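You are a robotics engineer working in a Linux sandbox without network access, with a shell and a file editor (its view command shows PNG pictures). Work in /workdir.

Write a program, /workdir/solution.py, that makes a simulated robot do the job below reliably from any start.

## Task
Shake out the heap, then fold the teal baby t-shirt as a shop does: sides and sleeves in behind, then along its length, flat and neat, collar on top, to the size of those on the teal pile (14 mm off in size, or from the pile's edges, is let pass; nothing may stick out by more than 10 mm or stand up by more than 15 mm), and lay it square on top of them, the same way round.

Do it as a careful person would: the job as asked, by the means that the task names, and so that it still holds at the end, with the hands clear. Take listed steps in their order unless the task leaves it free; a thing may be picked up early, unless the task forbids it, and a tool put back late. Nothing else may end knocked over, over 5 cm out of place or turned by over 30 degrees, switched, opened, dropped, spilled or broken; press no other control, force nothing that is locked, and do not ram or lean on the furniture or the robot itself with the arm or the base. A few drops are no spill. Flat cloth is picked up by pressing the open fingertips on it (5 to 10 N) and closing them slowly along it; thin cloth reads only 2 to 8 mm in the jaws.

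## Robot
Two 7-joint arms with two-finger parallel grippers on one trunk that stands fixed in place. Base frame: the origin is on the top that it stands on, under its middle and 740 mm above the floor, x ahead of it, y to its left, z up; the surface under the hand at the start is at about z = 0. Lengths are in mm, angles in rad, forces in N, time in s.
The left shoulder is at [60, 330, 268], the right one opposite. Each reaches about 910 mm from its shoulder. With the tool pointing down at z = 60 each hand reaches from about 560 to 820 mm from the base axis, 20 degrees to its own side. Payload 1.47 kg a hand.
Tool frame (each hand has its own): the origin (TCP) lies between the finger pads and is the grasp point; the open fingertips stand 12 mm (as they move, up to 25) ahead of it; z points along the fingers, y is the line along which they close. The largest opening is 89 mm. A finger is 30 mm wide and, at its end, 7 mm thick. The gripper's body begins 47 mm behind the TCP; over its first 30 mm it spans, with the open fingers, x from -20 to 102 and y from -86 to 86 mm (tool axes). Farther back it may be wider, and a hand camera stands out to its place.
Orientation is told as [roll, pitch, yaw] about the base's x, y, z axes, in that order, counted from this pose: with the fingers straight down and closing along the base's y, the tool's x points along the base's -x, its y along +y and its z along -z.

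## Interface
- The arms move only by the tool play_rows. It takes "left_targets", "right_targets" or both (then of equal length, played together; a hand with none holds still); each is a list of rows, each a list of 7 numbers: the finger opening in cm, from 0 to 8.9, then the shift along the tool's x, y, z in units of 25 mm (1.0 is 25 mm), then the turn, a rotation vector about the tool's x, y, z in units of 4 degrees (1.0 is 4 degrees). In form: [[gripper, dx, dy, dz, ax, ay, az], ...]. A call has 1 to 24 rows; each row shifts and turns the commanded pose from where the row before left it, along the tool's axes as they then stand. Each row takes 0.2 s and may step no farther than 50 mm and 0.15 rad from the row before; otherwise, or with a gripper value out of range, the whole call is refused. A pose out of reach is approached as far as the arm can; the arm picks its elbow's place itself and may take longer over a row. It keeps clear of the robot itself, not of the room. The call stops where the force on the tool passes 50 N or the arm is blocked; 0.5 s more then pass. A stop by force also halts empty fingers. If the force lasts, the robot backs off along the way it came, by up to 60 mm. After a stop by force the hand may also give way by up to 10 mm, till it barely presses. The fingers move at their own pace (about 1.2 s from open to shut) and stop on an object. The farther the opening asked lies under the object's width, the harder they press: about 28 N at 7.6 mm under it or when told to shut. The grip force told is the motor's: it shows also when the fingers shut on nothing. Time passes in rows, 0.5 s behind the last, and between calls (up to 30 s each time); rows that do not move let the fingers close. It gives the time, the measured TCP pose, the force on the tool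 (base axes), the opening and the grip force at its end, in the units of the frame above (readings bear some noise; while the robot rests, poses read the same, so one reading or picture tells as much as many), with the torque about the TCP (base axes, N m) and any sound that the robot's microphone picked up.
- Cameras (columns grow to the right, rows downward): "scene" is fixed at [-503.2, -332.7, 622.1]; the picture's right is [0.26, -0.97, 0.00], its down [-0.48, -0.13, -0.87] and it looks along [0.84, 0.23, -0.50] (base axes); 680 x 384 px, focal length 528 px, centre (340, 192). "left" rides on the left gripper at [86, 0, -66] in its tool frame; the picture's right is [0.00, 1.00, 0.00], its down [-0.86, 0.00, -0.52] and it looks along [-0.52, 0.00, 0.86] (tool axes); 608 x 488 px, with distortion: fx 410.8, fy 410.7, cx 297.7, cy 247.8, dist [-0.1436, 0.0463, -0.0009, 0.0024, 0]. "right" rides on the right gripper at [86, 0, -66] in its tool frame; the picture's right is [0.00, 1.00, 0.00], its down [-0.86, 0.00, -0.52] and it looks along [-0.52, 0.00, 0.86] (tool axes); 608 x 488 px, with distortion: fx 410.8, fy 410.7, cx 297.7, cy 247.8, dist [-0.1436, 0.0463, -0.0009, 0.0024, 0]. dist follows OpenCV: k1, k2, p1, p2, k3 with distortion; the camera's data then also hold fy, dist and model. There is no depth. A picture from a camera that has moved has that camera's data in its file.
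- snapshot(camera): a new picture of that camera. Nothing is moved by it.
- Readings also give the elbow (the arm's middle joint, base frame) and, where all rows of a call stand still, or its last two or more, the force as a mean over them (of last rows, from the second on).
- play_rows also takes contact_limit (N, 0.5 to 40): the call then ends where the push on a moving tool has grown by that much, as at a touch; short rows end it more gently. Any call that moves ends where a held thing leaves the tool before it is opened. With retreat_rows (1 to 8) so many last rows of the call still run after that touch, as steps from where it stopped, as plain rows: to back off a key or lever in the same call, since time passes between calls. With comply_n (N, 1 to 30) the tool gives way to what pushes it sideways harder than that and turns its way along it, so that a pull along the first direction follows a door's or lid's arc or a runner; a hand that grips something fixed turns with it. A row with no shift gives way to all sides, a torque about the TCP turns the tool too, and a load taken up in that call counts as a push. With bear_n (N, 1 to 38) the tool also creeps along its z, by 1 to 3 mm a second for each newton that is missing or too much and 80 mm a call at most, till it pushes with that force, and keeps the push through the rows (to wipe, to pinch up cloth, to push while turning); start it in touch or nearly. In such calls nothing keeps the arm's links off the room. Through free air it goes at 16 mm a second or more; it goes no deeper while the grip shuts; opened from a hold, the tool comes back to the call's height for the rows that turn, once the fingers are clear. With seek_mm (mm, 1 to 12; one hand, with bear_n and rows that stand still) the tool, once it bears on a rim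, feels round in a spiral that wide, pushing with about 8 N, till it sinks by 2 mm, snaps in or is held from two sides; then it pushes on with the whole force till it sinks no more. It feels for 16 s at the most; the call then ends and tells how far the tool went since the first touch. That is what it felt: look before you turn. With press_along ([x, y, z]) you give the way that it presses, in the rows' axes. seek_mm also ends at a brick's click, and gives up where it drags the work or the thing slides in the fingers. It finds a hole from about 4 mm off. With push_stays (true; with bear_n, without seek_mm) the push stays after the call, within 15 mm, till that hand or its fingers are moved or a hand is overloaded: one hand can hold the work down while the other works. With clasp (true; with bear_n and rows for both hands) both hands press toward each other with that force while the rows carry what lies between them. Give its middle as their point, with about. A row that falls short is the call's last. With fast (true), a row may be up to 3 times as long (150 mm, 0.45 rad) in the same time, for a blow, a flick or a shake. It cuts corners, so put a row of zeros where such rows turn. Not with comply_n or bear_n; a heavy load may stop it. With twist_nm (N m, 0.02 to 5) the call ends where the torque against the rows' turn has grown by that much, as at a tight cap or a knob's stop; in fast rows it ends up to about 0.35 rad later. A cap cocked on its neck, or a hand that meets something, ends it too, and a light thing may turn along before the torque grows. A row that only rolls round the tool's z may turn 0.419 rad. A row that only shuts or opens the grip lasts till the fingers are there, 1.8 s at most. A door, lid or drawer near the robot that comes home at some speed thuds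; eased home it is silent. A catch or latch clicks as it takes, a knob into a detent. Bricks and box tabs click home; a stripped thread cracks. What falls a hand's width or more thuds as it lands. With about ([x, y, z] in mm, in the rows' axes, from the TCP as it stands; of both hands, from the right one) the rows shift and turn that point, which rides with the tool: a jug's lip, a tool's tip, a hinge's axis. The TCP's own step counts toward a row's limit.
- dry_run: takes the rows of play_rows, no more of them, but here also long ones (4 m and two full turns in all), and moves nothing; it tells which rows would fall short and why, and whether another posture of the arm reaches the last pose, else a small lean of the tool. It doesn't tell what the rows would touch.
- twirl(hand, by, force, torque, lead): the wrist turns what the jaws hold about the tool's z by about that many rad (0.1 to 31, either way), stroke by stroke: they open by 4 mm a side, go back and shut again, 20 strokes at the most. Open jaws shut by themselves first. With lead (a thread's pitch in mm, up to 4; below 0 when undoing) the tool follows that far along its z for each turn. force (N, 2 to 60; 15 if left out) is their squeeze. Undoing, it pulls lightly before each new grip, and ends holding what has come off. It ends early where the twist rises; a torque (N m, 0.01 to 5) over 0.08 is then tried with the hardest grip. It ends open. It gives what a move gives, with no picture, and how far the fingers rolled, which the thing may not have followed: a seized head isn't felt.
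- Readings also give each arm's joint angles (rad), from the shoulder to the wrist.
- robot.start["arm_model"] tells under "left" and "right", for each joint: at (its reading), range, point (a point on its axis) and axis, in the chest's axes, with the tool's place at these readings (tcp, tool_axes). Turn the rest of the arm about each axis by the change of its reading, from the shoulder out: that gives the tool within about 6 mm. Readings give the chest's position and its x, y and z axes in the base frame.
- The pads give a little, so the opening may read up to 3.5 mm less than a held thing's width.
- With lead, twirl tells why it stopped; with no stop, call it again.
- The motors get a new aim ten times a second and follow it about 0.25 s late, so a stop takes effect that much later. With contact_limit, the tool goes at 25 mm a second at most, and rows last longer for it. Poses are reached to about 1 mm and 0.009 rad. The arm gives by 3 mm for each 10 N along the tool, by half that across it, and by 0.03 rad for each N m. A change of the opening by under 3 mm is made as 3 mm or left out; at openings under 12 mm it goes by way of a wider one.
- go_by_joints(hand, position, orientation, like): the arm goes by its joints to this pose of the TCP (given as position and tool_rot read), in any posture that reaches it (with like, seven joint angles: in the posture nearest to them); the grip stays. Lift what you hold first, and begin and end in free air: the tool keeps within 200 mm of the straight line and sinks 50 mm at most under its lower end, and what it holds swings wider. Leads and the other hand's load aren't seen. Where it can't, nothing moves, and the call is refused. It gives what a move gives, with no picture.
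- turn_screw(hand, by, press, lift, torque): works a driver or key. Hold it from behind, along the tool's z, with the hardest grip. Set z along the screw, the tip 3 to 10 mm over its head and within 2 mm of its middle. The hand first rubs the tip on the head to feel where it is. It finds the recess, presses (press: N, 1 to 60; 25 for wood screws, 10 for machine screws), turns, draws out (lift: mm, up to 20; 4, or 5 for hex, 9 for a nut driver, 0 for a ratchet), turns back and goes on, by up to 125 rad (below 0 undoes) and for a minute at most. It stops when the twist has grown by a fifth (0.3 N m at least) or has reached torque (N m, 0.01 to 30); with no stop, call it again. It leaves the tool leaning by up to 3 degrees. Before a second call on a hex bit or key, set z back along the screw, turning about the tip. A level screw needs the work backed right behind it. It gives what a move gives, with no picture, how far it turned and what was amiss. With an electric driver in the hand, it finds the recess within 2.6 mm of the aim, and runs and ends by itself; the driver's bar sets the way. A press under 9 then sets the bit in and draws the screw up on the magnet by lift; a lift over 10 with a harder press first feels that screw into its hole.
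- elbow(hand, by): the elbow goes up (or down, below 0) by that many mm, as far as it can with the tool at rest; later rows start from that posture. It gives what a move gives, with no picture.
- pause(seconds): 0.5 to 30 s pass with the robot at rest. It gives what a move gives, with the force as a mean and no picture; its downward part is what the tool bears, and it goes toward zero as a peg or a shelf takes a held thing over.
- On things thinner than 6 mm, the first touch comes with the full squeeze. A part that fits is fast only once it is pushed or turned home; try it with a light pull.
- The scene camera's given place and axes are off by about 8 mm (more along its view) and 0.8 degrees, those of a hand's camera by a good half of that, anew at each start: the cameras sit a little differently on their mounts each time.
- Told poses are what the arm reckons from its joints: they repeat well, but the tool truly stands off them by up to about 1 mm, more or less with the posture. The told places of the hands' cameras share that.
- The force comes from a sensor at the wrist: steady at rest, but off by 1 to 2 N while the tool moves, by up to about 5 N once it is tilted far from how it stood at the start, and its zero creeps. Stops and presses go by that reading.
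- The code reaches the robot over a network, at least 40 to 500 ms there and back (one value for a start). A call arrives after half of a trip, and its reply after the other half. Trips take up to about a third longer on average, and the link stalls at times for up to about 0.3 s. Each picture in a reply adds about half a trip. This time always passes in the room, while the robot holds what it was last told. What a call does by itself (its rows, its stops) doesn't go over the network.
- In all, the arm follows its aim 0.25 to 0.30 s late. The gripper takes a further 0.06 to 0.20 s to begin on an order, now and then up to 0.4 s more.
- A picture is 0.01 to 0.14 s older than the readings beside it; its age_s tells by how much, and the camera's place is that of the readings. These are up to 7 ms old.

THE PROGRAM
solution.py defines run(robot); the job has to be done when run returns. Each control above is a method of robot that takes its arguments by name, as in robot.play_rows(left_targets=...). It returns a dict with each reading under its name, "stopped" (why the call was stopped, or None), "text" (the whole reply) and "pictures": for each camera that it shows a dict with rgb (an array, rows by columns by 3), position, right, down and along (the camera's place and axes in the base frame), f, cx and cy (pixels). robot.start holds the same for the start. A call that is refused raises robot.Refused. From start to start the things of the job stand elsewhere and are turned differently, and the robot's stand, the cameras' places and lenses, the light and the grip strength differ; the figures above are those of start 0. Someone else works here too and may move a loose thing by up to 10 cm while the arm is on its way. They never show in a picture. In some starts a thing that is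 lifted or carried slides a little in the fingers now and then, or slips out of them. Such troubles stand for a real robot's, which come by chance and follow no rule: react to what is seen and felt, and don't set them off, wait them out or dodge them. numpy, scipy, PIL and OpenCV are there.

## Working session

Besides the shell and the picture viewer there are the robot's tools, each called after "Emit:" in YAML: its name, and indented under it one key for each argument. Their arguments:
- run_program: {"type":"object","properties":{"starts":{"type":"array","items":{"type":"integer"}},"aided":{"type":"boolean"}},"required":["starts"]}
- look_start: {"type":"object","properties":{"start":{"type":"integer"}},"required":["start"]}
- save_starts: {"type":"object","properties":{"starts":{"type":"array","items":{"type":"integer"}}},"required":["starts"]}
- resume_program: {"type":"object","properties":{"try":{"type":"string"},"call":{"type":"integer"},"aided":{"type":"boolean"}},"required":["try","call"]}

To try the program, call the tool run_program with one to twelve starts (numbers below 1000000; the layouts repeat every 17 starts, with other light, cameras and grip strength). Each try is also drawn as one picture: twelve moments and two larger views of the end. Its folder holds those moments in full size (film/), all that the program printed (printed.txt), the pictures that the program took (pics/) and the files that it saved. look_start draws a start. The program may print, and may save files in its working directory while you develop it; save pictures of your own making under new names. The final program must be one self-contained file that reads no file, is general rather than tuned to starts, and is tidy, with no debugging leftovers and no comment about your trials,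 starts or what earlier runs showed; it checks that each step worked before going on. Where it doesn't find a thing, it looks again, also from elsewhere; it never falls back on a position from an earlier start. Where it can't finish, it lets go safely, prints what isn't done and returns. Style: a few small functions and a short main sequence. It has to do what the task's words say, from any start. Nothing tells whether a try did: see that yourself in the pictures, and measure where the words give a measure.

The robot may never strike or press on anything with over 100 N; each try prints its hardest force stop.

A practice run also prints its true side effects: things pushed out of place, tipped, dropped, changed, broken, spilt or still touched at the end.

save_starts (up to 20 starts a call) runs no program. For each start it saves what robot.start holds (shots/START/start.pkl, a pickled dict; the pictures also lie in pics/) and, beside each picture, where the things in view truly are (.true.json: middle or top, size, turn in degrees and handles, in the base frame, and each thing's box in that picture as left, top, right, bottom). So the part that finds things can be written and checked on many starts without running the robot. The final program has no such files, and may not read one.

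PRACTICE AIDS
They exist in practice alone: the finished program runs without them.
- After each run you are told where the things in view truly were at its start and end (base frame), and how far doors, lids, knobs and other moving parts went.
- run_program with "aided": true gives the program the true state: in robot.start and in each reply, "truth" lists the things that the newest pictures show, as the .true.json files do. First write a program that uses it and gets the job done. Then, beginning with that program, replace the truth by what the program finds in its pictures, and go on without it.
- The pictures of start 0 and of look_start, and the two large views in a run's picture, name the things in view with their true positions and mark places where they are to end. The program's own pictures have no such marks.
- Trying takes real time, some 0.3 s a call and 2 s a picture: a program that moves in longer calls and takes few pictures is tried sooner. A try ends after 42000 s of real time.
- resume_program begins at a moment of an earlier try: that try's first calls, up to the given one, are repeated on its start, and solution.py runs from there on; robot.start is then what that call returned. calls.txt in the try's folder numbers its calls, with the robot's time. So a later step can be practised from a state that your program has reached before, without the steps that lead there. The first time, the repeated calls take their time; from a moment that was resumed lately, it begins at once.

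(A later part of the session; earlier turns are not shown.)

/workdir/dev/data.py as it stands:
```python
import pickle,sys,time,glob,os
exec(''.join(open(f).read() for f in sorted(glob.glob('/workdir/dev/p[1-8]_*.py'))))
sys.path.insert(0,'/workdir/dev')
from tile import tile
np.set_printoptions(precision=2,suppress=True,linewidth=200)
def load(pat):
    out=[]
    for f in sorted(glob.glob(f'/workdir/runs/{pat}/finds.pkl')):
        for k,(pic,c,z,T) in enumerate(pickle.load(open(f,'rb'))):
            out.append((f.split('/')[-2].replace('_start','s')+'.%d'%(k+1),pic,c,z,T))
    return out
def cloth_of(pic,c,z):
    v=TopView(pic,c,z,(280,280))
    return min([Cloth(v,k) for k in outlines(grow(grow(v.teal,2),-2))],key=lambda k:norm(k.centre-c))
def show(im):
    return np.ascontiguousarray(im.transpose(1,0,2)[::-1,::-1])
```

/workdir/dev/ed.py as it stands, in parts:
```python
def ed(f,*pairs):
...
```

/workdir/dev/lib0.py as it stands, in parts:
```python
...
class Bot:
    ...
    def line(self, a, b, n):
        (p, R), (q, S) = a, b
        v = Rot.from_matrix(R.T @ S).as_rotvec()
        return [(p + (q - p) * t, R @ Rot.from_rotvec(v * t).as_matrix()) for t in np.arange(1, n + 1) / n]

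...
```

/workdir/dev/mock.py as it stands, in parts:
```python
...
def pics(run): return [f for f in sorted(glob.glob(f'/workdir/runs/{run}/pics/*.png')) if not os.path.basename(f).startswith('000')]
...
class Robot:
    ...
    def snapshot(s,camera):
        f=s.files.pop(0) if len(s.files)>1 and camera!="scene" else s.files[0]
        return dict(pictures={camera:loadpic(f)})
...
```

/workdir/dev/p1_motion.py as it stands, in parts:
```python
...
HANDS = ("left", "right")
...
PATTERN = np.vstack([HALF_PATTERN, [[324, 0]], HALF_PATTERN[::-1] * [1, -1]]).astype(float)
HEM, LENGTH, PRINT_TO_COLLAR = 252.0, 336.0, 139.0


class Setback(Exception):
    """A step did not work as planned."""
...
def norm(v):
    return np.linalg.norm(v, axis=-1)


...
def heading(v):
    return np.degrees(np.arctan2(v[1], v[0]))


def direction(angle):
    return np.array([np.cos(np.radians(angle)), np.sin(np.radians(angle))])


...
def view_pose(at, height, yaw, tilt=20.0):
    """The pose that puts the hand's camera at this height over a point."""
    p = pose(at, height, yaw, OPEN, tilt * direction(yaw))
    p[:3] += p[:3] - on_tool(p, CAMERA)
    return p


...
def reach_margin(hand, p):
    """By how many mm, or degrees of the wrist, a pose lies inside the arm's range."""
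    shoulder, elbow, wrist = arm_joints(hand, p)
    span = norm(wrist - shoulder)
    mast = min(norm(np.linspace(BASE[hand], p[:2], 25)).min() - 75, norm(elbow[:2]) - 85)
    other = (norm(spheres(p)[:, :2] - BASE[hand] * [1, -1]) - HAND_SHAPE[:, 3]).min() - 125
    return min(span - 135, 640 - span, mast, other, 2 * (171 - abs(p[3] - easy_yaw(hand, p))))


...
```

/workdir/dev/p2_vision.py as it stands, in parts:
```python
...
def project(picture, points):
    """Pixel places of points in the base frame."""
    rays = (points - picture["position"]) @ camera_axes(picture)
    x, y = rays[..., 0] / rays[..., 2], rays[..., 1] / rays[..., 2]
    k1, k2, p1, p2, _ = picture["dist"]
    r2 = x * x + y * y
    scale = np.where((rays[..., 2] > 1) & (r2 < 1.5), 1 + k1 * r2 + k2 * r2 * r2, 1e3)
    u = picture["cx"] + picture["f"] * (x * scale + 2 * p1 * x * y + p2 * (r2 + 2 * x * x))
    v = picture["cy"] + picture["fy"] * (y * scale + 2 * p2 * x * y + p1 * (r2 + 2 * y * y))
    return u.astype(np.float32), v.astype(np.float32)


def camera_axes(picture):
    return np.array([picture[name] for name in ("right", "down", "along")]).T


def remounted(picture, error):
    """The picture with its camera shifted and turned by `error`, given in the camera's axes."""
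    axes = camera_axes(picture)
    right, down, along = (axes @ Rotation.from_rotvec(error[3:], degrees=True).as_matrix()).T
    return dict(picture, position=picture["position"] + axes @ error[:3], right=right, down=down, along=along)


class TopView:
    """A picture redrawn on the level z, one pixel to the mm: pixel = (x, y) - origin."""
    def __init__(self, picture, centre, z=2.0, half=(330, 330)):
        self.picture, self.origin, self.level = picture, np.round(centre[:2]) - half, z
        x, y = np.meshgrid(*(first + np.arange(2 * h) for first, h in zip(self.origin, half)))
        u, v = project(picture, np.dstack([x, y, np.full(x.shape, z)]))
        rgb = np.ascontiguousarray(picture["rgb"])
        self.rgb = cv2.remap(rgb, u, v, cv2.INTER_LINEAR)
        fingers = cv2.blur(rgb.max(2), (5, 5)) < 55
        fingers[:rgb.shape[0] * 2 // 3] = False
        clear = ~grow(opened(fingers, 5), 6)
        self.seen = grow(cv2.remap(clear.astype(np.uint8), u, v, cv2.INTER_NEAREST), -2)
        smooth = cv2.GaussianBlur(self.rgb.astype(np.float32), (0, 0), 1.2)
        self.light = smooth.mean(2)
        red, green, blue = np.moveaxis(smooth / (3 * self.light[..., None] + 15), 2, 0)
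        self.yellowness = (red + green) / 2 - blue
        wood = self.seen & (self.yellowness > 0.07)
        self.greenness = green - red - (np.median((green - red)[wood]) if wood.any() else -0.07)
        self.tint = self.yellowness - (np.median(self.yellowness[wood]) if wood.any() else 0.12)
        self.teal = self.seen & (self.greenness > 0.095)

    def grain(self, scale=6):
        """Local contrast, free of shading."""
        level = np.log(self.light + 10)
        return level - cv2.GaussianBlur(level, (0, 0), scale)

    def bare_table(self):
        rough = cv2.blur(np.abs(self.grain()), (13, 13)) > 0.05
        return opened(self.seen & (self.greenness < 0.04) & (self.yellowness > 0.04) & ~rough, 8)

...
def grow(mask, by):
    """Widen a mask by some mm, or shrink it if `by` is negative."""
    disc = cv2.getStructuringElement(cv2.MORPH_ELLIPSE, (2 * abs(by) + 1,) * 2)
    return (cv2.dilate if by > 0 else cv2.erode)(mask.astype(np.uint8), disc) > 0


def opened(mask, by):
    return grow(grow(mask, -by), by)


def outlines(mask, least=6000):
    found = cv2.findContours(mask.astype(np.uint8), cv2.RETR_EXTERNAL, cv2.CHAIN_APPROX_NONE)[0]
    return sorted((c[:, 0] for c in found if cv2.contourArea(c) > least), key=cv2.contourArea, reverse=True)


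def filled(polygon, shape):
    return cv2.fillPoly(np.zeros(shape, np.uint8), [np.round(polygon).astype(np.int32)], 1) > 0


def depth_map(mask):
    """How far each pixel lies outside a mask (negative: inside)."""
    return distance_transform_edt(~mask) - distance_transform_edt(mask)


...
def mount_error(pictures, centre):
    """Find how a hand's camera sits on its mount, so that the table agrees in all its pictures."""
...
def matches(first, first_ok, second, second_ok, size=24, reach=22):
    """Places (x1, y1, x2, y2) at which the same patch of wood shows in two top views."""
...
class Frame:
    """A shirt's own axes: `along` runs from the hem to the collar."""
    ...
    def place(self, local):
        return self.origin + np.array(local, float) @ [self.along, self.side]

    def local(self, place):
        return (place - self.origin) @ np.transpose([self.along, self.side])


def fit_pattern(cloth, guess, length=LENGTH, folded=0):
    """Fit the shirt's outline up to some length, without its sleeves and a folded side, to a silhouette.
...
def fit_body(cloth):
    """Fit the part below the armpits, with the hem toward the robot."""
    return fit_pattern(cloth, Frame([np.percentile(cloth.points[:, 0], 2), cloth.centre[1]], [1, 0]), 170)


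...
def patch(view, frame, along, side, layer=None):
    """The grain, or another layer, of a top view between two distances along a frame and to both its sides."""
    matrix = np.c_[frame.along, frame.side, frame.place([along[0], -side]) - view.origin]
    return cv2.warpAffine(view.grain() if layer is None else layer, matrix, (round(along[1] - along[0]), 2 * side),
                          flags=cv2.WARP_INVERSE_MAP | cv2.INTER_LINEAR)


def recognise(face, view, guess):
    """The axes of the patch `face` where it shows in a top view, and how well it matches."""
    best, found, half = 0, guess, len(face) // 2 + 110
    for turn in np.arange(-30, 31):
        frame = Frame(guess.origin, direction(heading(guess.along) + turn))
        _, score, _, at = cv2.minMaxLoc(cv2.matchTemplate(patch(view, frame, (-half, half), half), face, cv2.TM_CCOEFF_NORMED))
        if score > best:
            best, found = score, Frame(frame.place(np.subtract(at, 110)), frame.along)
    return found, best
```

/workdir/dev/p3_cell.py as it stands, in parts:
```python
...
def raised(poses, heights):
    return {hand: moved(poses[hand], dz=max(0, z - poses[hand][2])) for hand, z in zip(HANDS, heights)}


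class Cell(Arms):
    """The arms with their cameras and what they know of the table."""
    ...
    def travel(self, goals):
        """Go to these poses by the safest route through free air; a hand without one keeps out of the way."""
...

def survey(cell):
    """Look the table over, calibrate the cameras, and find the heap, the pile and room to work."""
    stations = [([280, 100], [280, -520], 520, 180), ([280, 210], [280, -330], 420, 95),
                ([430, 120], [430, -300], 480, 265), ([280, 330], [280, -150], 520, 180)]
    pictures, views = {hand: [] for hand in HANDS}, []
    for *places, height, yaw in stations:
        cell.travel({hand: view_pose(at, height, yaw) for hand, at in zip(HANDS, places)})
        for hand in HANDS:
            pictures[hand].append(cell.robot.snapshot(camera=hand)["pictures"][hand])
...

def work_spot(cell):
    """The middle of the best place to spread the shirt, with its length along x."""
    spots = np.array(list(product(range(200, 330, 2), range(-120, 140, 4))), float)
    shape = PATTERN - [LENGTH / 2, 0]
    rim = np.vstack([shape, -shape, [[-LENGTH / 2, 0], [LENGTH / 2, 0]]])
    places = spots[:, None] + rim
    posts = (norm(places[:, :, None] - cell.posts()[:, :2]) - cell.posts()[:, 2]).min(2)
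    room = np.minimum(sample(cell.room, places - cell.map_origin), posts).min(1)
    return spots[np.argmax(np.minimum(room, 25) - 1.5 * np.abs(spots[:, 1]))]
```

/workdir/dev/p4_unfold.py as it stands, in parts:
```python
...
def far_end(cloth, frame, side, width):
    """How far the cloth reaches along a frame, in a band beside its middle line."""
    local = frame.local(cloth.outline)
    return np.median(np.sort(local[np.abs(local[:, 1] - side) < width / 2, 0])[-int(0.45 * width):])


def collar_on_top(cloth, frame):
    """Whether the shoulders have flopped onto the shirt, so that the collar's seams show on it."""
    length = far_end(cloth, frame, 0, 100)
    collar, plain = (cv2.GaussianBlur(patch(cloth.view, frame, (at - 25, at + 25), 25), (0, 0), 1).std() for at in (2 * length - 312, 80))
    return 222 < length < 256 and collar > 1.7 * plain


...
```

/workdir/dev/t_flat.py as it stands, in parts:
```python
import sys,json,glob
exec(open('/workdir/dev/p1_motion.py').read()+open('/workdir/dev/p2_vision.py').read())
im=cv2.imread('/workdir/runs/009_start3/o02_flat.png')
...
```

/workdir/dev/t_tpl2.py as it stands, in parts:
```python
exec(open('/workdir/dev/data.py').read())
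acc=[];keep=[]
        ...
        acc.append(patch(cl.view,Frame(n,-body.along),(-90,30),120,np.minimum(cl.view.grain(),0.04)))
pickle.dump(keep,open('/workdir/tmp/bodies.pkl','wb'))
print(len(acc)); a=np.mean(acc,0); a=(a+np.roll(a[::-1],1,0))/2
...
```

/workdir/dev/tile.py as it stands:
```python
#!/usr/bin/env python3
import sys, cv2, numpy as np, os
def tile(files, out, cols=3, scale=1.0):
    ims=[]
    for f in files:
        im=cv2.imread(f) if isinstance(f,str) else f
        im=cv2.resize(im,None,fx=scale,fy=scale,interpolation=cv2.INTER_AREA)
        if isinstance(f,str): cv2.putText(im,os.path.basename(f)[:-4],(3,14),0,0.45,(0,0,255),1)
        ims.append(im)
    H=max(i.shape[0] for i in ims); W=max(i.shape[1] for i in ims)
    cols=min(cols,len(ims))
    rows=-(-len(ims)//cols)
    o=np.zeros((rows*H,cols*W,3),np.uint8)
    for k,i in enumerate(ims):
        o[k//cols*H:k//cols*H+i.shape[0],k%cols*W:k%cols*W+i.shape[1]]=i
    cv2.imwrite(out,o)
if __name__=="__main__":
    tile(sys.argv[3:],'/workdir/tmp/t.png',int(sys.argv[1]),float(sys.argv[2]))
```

```bash
cd /workdir && cat > dev/t_tpl.py <<'E'
exec(open('/workdir/dev/data.py').read())
def recognise(face, view, guess, layer, R):
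    best, found, (side, along) = 0, guess, np.array(face.shape) // 2 + R
    for turn in np.arange(-30, 31,2):
        frame = Frame(guess.origin, direction(heading(guess.along) + turn))
        _, score, _, at = cv2.minMaxLoc(cv2.matchTemplate(patch(view, frame, (-along, along), side, layer), face, cv2.TM_CCOEFF_NORMED))
        if score > best:
            best, found = score, Frame(frame.place(np.subtract(at, R)), frame.along)
    return found, best
D=[]
for name,pic,c,z,T in pickle.load(open('/workdir/tmp/bodies.pkl','rb')):
    cl=cloth_of(pic,c,z); body,m=fit_body(cl)
    class V: origin=cl.view.origin
    D.append((name,V,cl.view.grain(),body,np.array(T['neck'][:2]),far_end(cl,body,0,100),collar_on_top(cl,body) or name=='035s220.20'))
print('neck - mirror', np.percentile([b.local(n)[0]-(2*e-324) for _,_,_,b,n,e,p in D if p],[0,10,50,90,100]))
A=[[[57,0],[54,19],[39,37],[22,50],[2,56],[34,112]],[[15,0],[11,36],[-1,40]]]
B=[[[39,37],[22,50],[2,56],[34,112]],[[15,0],[11,36],[-1,40]]]
for S,blur,lb,clip,R in ((A,1.5,0.1,9,50),(A,2.5,0.1,9,50),(B,2,0.1,9,50),(A,2.5,2,0.04,50),(B,2.5,2,0.04,50)):
    lines=[np.array(l)*[1,s]+[10,100] for l in S for s in (1,-1)]
    face=-cv2.GaussianBlur(cv2.polylines(np.zeros((200,78),np.float32),lines,False,1.0,2),(0,0),blur)
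    pos=[];neg=[]
    for name,V,g,body,n,e,p in D:
        if e>300: continue
        f,s=recognise(face,V,Frame(body.place([2*e-295,0]),body.along),cv2.GaussianBlur(np.minimum(g,clip),(0,0),lb),R)
        (pos if p else neg).append((round(s,2),name,(f.local(n)+[29,0]).round().astype(int).tolist()))
    print(len(S[0]),blur,lb,clip,R,'NEG',[(s,n) for s,n,_ in sorted(neg)[-3:]],'\n  POS',sorted(pos)[:5],'\n  BAD',[p for p in pos if norm(np.array(p[2]))>7])
E
time python3 dev/t_tpl.py
```

```text
neck - mirror [-16.37 -10.04  -5.86   0.97  12.13]
6 1.5 0.1 9 50 NEG [(0.23, '033s16.8'), (0.23, '035s126.6'), (0.3, '035s35.7')] 
  POS [(0.27, '035s108.25', [-2, 10]), (0.31, '035s35.5', [11, 0]), (0.33, '031s3.5', [-7, 0]), (0.34, '032s8.5', [-8, 3]), (0.34, '033s3.5', [-9, 1])] 
  BAD [(0.34, '032s8.5', [-8, 3]), (0.34, '033s3.5', [-9, 1]), (0.34, '033s5.5', [-10, 6]), (0.27, '035s108.25', [-2, 10]), (0.4, '035s220.5', [-8, 1]), (0.31, '035s35.5', [11, 0])]
6 2.5 0.1 9 50 NEG [(0.23, '035s126.6'), (0.26, '032s7.8'), (0.32, '035s35.7')] 
  POS [(0.26, '035s108.25', [-2, 10]), (0.31, '035s35.5', [10, 0]), (0.32, '033s5.5', [-10, 6]), (0.34, '031s3.5', [-6, 0]), (0.34, '033s3.5', [-9, 1])] 
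  BAD [(0.35, '032s8.5', [10, 13]), (0.34, '033s3.5', [-9, 1]), (0.32, '033s5.5', [-10, 6]), (0.26, '035s108.25', [-2, 10]), (0.31, '035s35.5', [10, 0])]
4 2 0.1 9 50 NEG [(0.22, '034s5.6'), (0.25, '033s16.8'), (0.34, '035s35.7')] 
  POS [(0.31, '033s5.5', [4, 1]), (0.32, '034s10.6', [5, 0]), (0.32, '035s108.25', [-2, 10]), (0.35, '032s8.5', [1, 0]), (0.35, '033s3.5', [0, -1])] 
  BAD [(0.32, '035s108.25', [-2, 10])]
6 2.5 2 0.04 50 NEG [(0.29, '032s7.8'), (0.29, '035s126.6'), (0.36, '035s35.7')] 
  POS [(0.3, '035s108.25', [4, -14]), (0.35, '033s5.5', [8, 15]), (0.35, '035s35.5', [10, 0]), (0.41, '032s8.5', [-7, 2]), (0.44, '031s3.5', [-5, -1])] 
  BAD [(0.41, '032s8.5', [-7, 2]), (0.44, '033s3.5', [-8, 0]), (0.35, '033s5.5', [8, 15]), (0.3, '035s108.25', [4, -14]), (0.35, '035s35.5', [10, 0])]
4 2.5 2 0.04 50 NEG [(0.33, '033s16.8'), (0.34, '034s5.6'), (0.39, '035s35.7')] 
  POS [(0.35, '033s5.5', [4, 0]), (0.36, '035s108.25', [4, -13]), (0.38, '032s8.5', [-3, 1]), (0.4, '034s10.6', [5, -1]), (0.42, '034s1.5', [-1, 2])] 
  BAD [(0.36, '035s108.25', [4, -13])]
real	0m40.825s
user	0m39.390s
sys	0m1.352s
```

```bash
cd /workdir/dev && cat ed.py && cat > /workdir/tmp/e1.py <<'E'
import sys; sys.path.insert(0,'/workdir/dev')
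from ed import ed
ed('p1_motion.py',
 ("HAND_SHAPE[:, 3]).min() - 125","HAND_SHAPE[:, 3]).min() - 150"),
 ("HEM, LENGTH, PRINT_TO_COLLAR = 252.0, 336.0, 139.0\n",
  """HEM, LENGTH, PRINT_TO_COLLAR = 252.0, 336.0, 139.0
# The dark lines on one half of the collar as (distance from the neck, distance from the middle line).
COLLAR_SEAMS = ([[39, 37], [22, 50], [2, 56], [34, 112]], [[15, 0], [11, 36], [-1, 40]])
"""))
ed('p2_vision.py',
 ("""    rays = (points - picture["position"]) @ camera_axes(picture)
    x, y = rays[..., 0] / rays[..., 2], rays[..., 1] / rays[..., 2]
    k1, k2, p1, p2, _ = picture["dist"]
""","""    rays = (points - np.float32(picture["position"])) @ np.float32(camera_axes(picture))
    x, y = rays[..., 0] / rays[..., 2], rays[..., 1] / rays[..., 2]
    k1, k2, p1, p2, _ = np.float32(picture["dist"])
"""),
 ("""        x, y = np.meshgrid(*(first + np.arange(2 * h) for first, h in zip(self.origin, half)))
        u, v = project(picture, np.dstack([x, y, np.full(x.shape, z)]))
""","""        axes = [np.float32(first + np.arange(2 * h)) for first, h in zip(self.origin, half)]
        u, v = project(picture, np.concatenate(np.meshgrid(*axes, np.float32(z)), axis=2))
"""),
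 (("def recognise(face, view, guess):",None),'''def recognise(face, view, guess, reach=110):
    """The axes at the middle of the patch `face` where it shows in a top view, and how well it matches."""
    best, found, grain, (side, along) = 0, guess, view.grain(), np.array(face.shape) // 2 + reach
    for turn in np.arange(-30, 31):
        frame = Frame(guess.origin, direction(heading(guess.along) + turn))
        scores = cv2.matchTemplate(patch(view, frame, (-along, along), side, grain), face, cv2.TM_CCOEFF_NORMED)
        _, score, _, at = cv2.minMaxLoc(scores)
        if score > best:
            best, found = score, Frame(frame.place(np.subtract(at, reach)), frame.along)
    return found, best


def far_end(cloth, frame, side, width):
    """How far the cloth reaches along a frame, in a band beside its middle line."""
    local = frame.local(cloth.outline)
    return np.median(np.sort(local[np.abs(local[:, 1] - side) < width / 2, 0])[-int(0.45 * width):])


def flopped_collar(cloth, body):
    """The axes at the neck, if the shoulders have flopped onto the shirt so that the collar's seams show on it."""
    seams = [np.multiply(line, [1, side]) + [10, 100] for line in COLLAR_SEAMS for side in (1, -1)]
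    face = -cv2.GaussianBlur(cv2.polylines(np.zeros((200, 80), np.float32), seams, False, 1.0, 2), (0, 0), 2)
    length = far_end(cloth, body, 0, 100)
    found, likeness = recognise(face, cloth.view, Frame(body.place([2 * length - 300, 0]), body.along), 50)
    return Frame(found.place([-30, 0]), found.along) if length < 275 and likeness > 0.28 else None


def lies_flat(cloth, body):
    """Whether the shirt shows its whole outline and no ridges."""
    ridges = cv2.GaussianBlur(patch(cloth.view, body, (30, 250), 90, cloth.view.grain(10)), (0, 0), 2)
    return (fit_pattern(cloth, body)[1] < 12 and far_end(cloth, body, 0, 100) > LENGTH - 6
            and np.percentile(np.abs(ridges), 99) < 0.065)
'''))
ed('p3_cell.py',
 (("def survey(cell):","def work_spot(cell):"),'''def overview(cell):
    """Look the table over and calibrate the cameras. Gives, for each picture, maps of what shows as bare table,
    as teal and as anything else, and of where nothing stands as high as a basket."""
    stations = [([280, 100], [280, -520], 520, 180), ([280, 210], [280, -330], 420, 95),
                ([430, 120], [430, -300], 480, 265), ([280, 330], [280, -150], 520, 180)]
    pictures, maps = {hand: [] for hand in HANDS}, []
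    for *places, height, yaw in stations:
        cell.travel({hand: view_pose(at, height, yaw) for hand, at in zip(HANDS, places)})
        for hand in HANDS:
            pictures[hand].append(cell.robot.snapshot(camera=hand)["pictures"][hand])
    for hand, y in zip(HANDS, (150, -350)):
        cell.mount[hand] = mount_error(pictures[hand], np.array([260, y]))
        for picture in pictures[hand]:
            view = TopView(remounted(picture, cell.mount[hand]), cell.MAP_CENTRE, 2, cell.MAP_HALF)
            bare = view.bare_table()
            maps.append([bare, view.teal, view.seen & ~view.teal, view.raised(bare | view.teal, 70)])
    return [np.sum(layers, axis=0, dtype=np.uint8) for layers in zip(*maps)]


def survey(cell):
    """Find the shirt, the pile and room to work."""
    bare, teal, plain, low = overview(cell)
    cell.table = filled(cv2.convexHull(np.concatenate(outlines(bare > 0, 20000)))[:, 0], bare.shape)
    pieces = [c for c in outlines(opened((teal > 0) & (bare == 0), 6)) if cell.table[filled(c, bare.shape)].mean() > 0.7][:2]
    if len(pieces) < (2 if cell.pile_at is None else 1):
        raise Setback("the shirt and the pile are not both to be seen")
    hulls = [cv2.convexHull(c)[:, 0] for c in pieces]
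    places = [c.mean(0) + cell.map_origin for c in pieces]
    log("pieces", [(p.round().tolist(), cv2.contourArea(h), round(cv2.contourArea(h) / np.prod(cv2.minAreaRect(h)[1]), 2), round(cv2.contourArea(c) / np.prod(cv2.minAreaRect(h)[1]), 2)) for p, h, c in zip(places, hulls, pieces)])
    if cell.pile_at is None:
        cell.pile_at = places[np.argmax([cv2.contourArea(hull) / np.prod(cv2.minAreaRect(hull)[1]) for hull in hulls])]
    cell.shirt_at, *others = sorted(places, key=lambda at: -norm(at - cell.pile_at))
    cell.pile_at = others[0] if others else cell.pile_at
    cloth = grow(np.any([filled(hull, bare.shape) for hull in hulls], axis=0), 12)
    cell.room = -depth_map(grow(grow((2 * bare >= plain.clip(1)) & (low > 0) | cloth, 14), -14))
    cell.spot = work_spot(cell)


'''))
E
python3 /workdir/tmp/e1.py; cat > t_sv.py <<'E'
exec(open('/workdir/dev/data.py').read())
import resource,mock
log=lambda *a: print(*a,end=' ')
for d in [d for run in sys.argv[1:] for d in sorted(glob.glob(f'/workdir/runs/{run}_start*'))]:
    name=d.split('/')[-1]; r=mock.Robot(int(name.split('start')[1])%17,mock.pics(name)[:9])
    c=Cell(r); c.travel=lambda g: None; t=time.time()
    print(name,end=' '); survey(c); print(c.spot,round(time.time()-t,1),resource.getrusage(0).ru_maxrss//1024)
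E
python3 t_sv.py 035 034
```

```text
def ed(f,*pairs):
    s=open('/workdir/dev/'+f).read()
    for a,b in pairs:
        if isinstance(a,tuple):
            i=s.index(a[0]); j=s.index(a[1],i) if a[1] else len(s); s=s[:i]+b+s[j:]
        else:
            assert s.count(a)==1,(f,s.count(a),a)
            s=s.replace(a,b)
    open('/workdir/dev/'+f,'w').write(s)
035_start108 pieces [([201.0, -483.0], 29847.0, np.float64(0.9), np.float64(0.88)), ([128.0, -105.0], 24913.0, np.float64(0.85), np.float64(0.76))] [256.   0.] 5.8 248
035_start126 pieces [([164.0, -497.0], 29408.5, np.float64(0.89), np.float64(0.86)), ([126.0, -105.0], 24658.0, np.float64(0.85), np.float64(0.76))] [256.   0.] 5.6 252
035_start144 pieces [([179.0, -514.0], 29141.5, np.float64(0.89), np.float64(0.79)), ([127.0, -104.0], 24765.5, np.float64(0.85), np.float64(0.76))] [256.   0.] 5.5 252
035_start162 pieces [([212.0, -601.0], 29220.0, np.float64(0.9), np.float64(0.74)), ([126.0, -106.0], 24745.0, np.float64(0.86), np.float64(0.76))] [256.   0.] 5.7 255
035_start17 pieces [([244.0, -575.0], 29220.5, np.float64(0.9), np.float64(0.87)), ([126.0, -105.0], 24723.0, np.float64(0.86), np.float64(0.77))] [256.   0.] 5.8 255
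035_start180 pieces [([180.0, -535.0], 29221.5, np.float64(0.88), np.float64(0.85)), ([126.0, -105.0], 24729.5, np.float64(0.85), np.float64(0.76))] [256.   0.] 5.6 255
035_start199 pieces [([187.0, -562.0], 29231.5, np.float64(0.89), np.float64(0.86)), ([125.0, -105.0], 24811.0, np.float64(0.86), np.float64(0.77))] [254.   0.] 5.7 255
035_start220 pieces [([223.0, -588.0], 29170.0, np.float64(0.91), np.float64(0.78)), ([127.0, -105.0], 24791.0, np.float64(0.85), np.float64(0.76))] [256.   0.] 5.6 255
035_start35 pieces [([173.0, -536.0], 29073.5, np.float64(0.89), np.float64(0.79)), ([127.0, -107.0], 24764.0, np.float64(0.85), np.float64(0.76))] [256.   0.] 5.6 255
035_start54 pieces [([175.0, -531.0], 28823.0, np.float64(0.9), np.float64(0.88)), ([125.0, -105.0], 24847.0, np.float64(0.85), np.float64(0.76))] [254.   0.] 5.4 255
035_start72 pieces [([217.0, -596.0], 29530.0, np.float64(0.9), np.float64(0.88)), ([128.0, -104.0], 24835.0, np.float64(0.86), np.float64(0.77))] [256.   0.] 5.5 255
035_start90 pieces [([177.0, -548.0], 28884.0, np.float64(0.9), np.float64(0.87)), ([126.0, -107.0], 24917.5, np.float64(0.85), np.float64(0.76))] [254.   0.] 5.5 255
034_start0 pieces [([245.0, -576.0], 29335.5, np.float64(0.89), np.float64(0.86)), ([126.0, -105.0], 24958.0, np.float64(0.85), np.float64(0.76))] [256.   0.] 5.8 255
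034_start1 pieces [([171.0, -536.0], 29454.0, np.float64(0.88), np.float64(0.78)), ([126.0, -105.0], 24681.5, np.float64(0.84), np.float64(0.75))] [256.   0.] 5.5 255
034_start10 pieces [([180.0, -536.0], 29424.5, np.float64(0.89), np.float64(0.86)), ([127.0, -106.0], 24891.0, np.float64(0.85), np.float64(0.76))] [256.   0.] 5.3 255
034_start12 pieces [([191.0, -561.0], 29069.5, np.float64(0.89), np.float64(0.87)), ([123.0, -108.0], 24777.0, np.float64(0.85), np.float64(0.71))] [256.   0.] 5.5 255
034_start16 pieces [([219.0, -588.0], 29117.5, np.float64(0.92), np.float64(0.79)), ([127.0, -105.0], 24694.0, np.float64(0.85), np.float64(0.75))] [256.   0.] 5.3 255
034_start3 pieces [([176.0, -530.0], 29183.5, np.float64(0.9), np.float64(0.87)), ([125.0, -108.0], 23989.0, np.float64(0.82), np.float64(0.68))] [256.   0.] 4.9 255
034_start4 pieces [([214.0, -595.0], 29294.0, np.float64(0.9), np.float64(0.88)), ([125.0, -104.0], 24971.0, np.float64(0.85), np.float64(0.76))] [254.   0.] 5.5 255
034_start5 pieces [([178.0, -545.0], 28977.5, np.float64(0.9), np.float64(0.87)), ([126.0, -104.0], 24981.5, np.float64(0.86), np.float64(0.76))] [256.   0.] 5.6 255
034_start6 pieces [([201.0, -482.0], 29687.5, np.float64(0.9), np.float64(0.88)), ([125.0, -105.0], 24926.0, np.float64(0.85), np.float64(0.76))] [256.   0.] 5.3 255
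034_start7 pieces [([163.0, -494.0], 29106.5, np.float64(0.88), np.float64(0.86)), ([125.0, -106.0], 24437.0, np.float64(0.86), np.float64(0.76))] [254.   0.] 5.2 255
034_start8 pieces [([178.0, -516.0], 29309.5, np.float64(0.89), np.float64(0.8)), ([125.0, -105.0], 24814.5, np.float64(0.86), np.float64(0.76))] [254.   0.] 5.0 255
034_start9 pieces [([211.0, -603.0], 29600.5, np.float64(0.91), np.float64(0.78)), ([126.0, -106.0], 24704.5, np.float64(0.85), np.float64(0.76))] [256.   0.] 5.3 255
```

```bash
cd /workdir; wc -l dev/p*.py dev/m12.py dev/dbg.py; cat dev/build.sh
```

```text
  238 dev/p1_motion.py
  311 dev/p2_vision.py
  211 dev/p3_cell.py
  156 dev/p4_unfold.py
  142 dev/p5_fold.py
  120 dev/p6_stack.py
   26 dev/pair.py
   35 dev/m12.py
  131 dev/dbg.py
 1370 total
#!/bin/bash
# build.sh main.py  -> debug build
cd /workdir/dev; cat p[1-8]_*.py dbg.py "$@" > ../solution.py; python3 -c "import ast;ast.parse(open('/workdir/solution.py').read())"
python3 /workdir/dev/names.py
```

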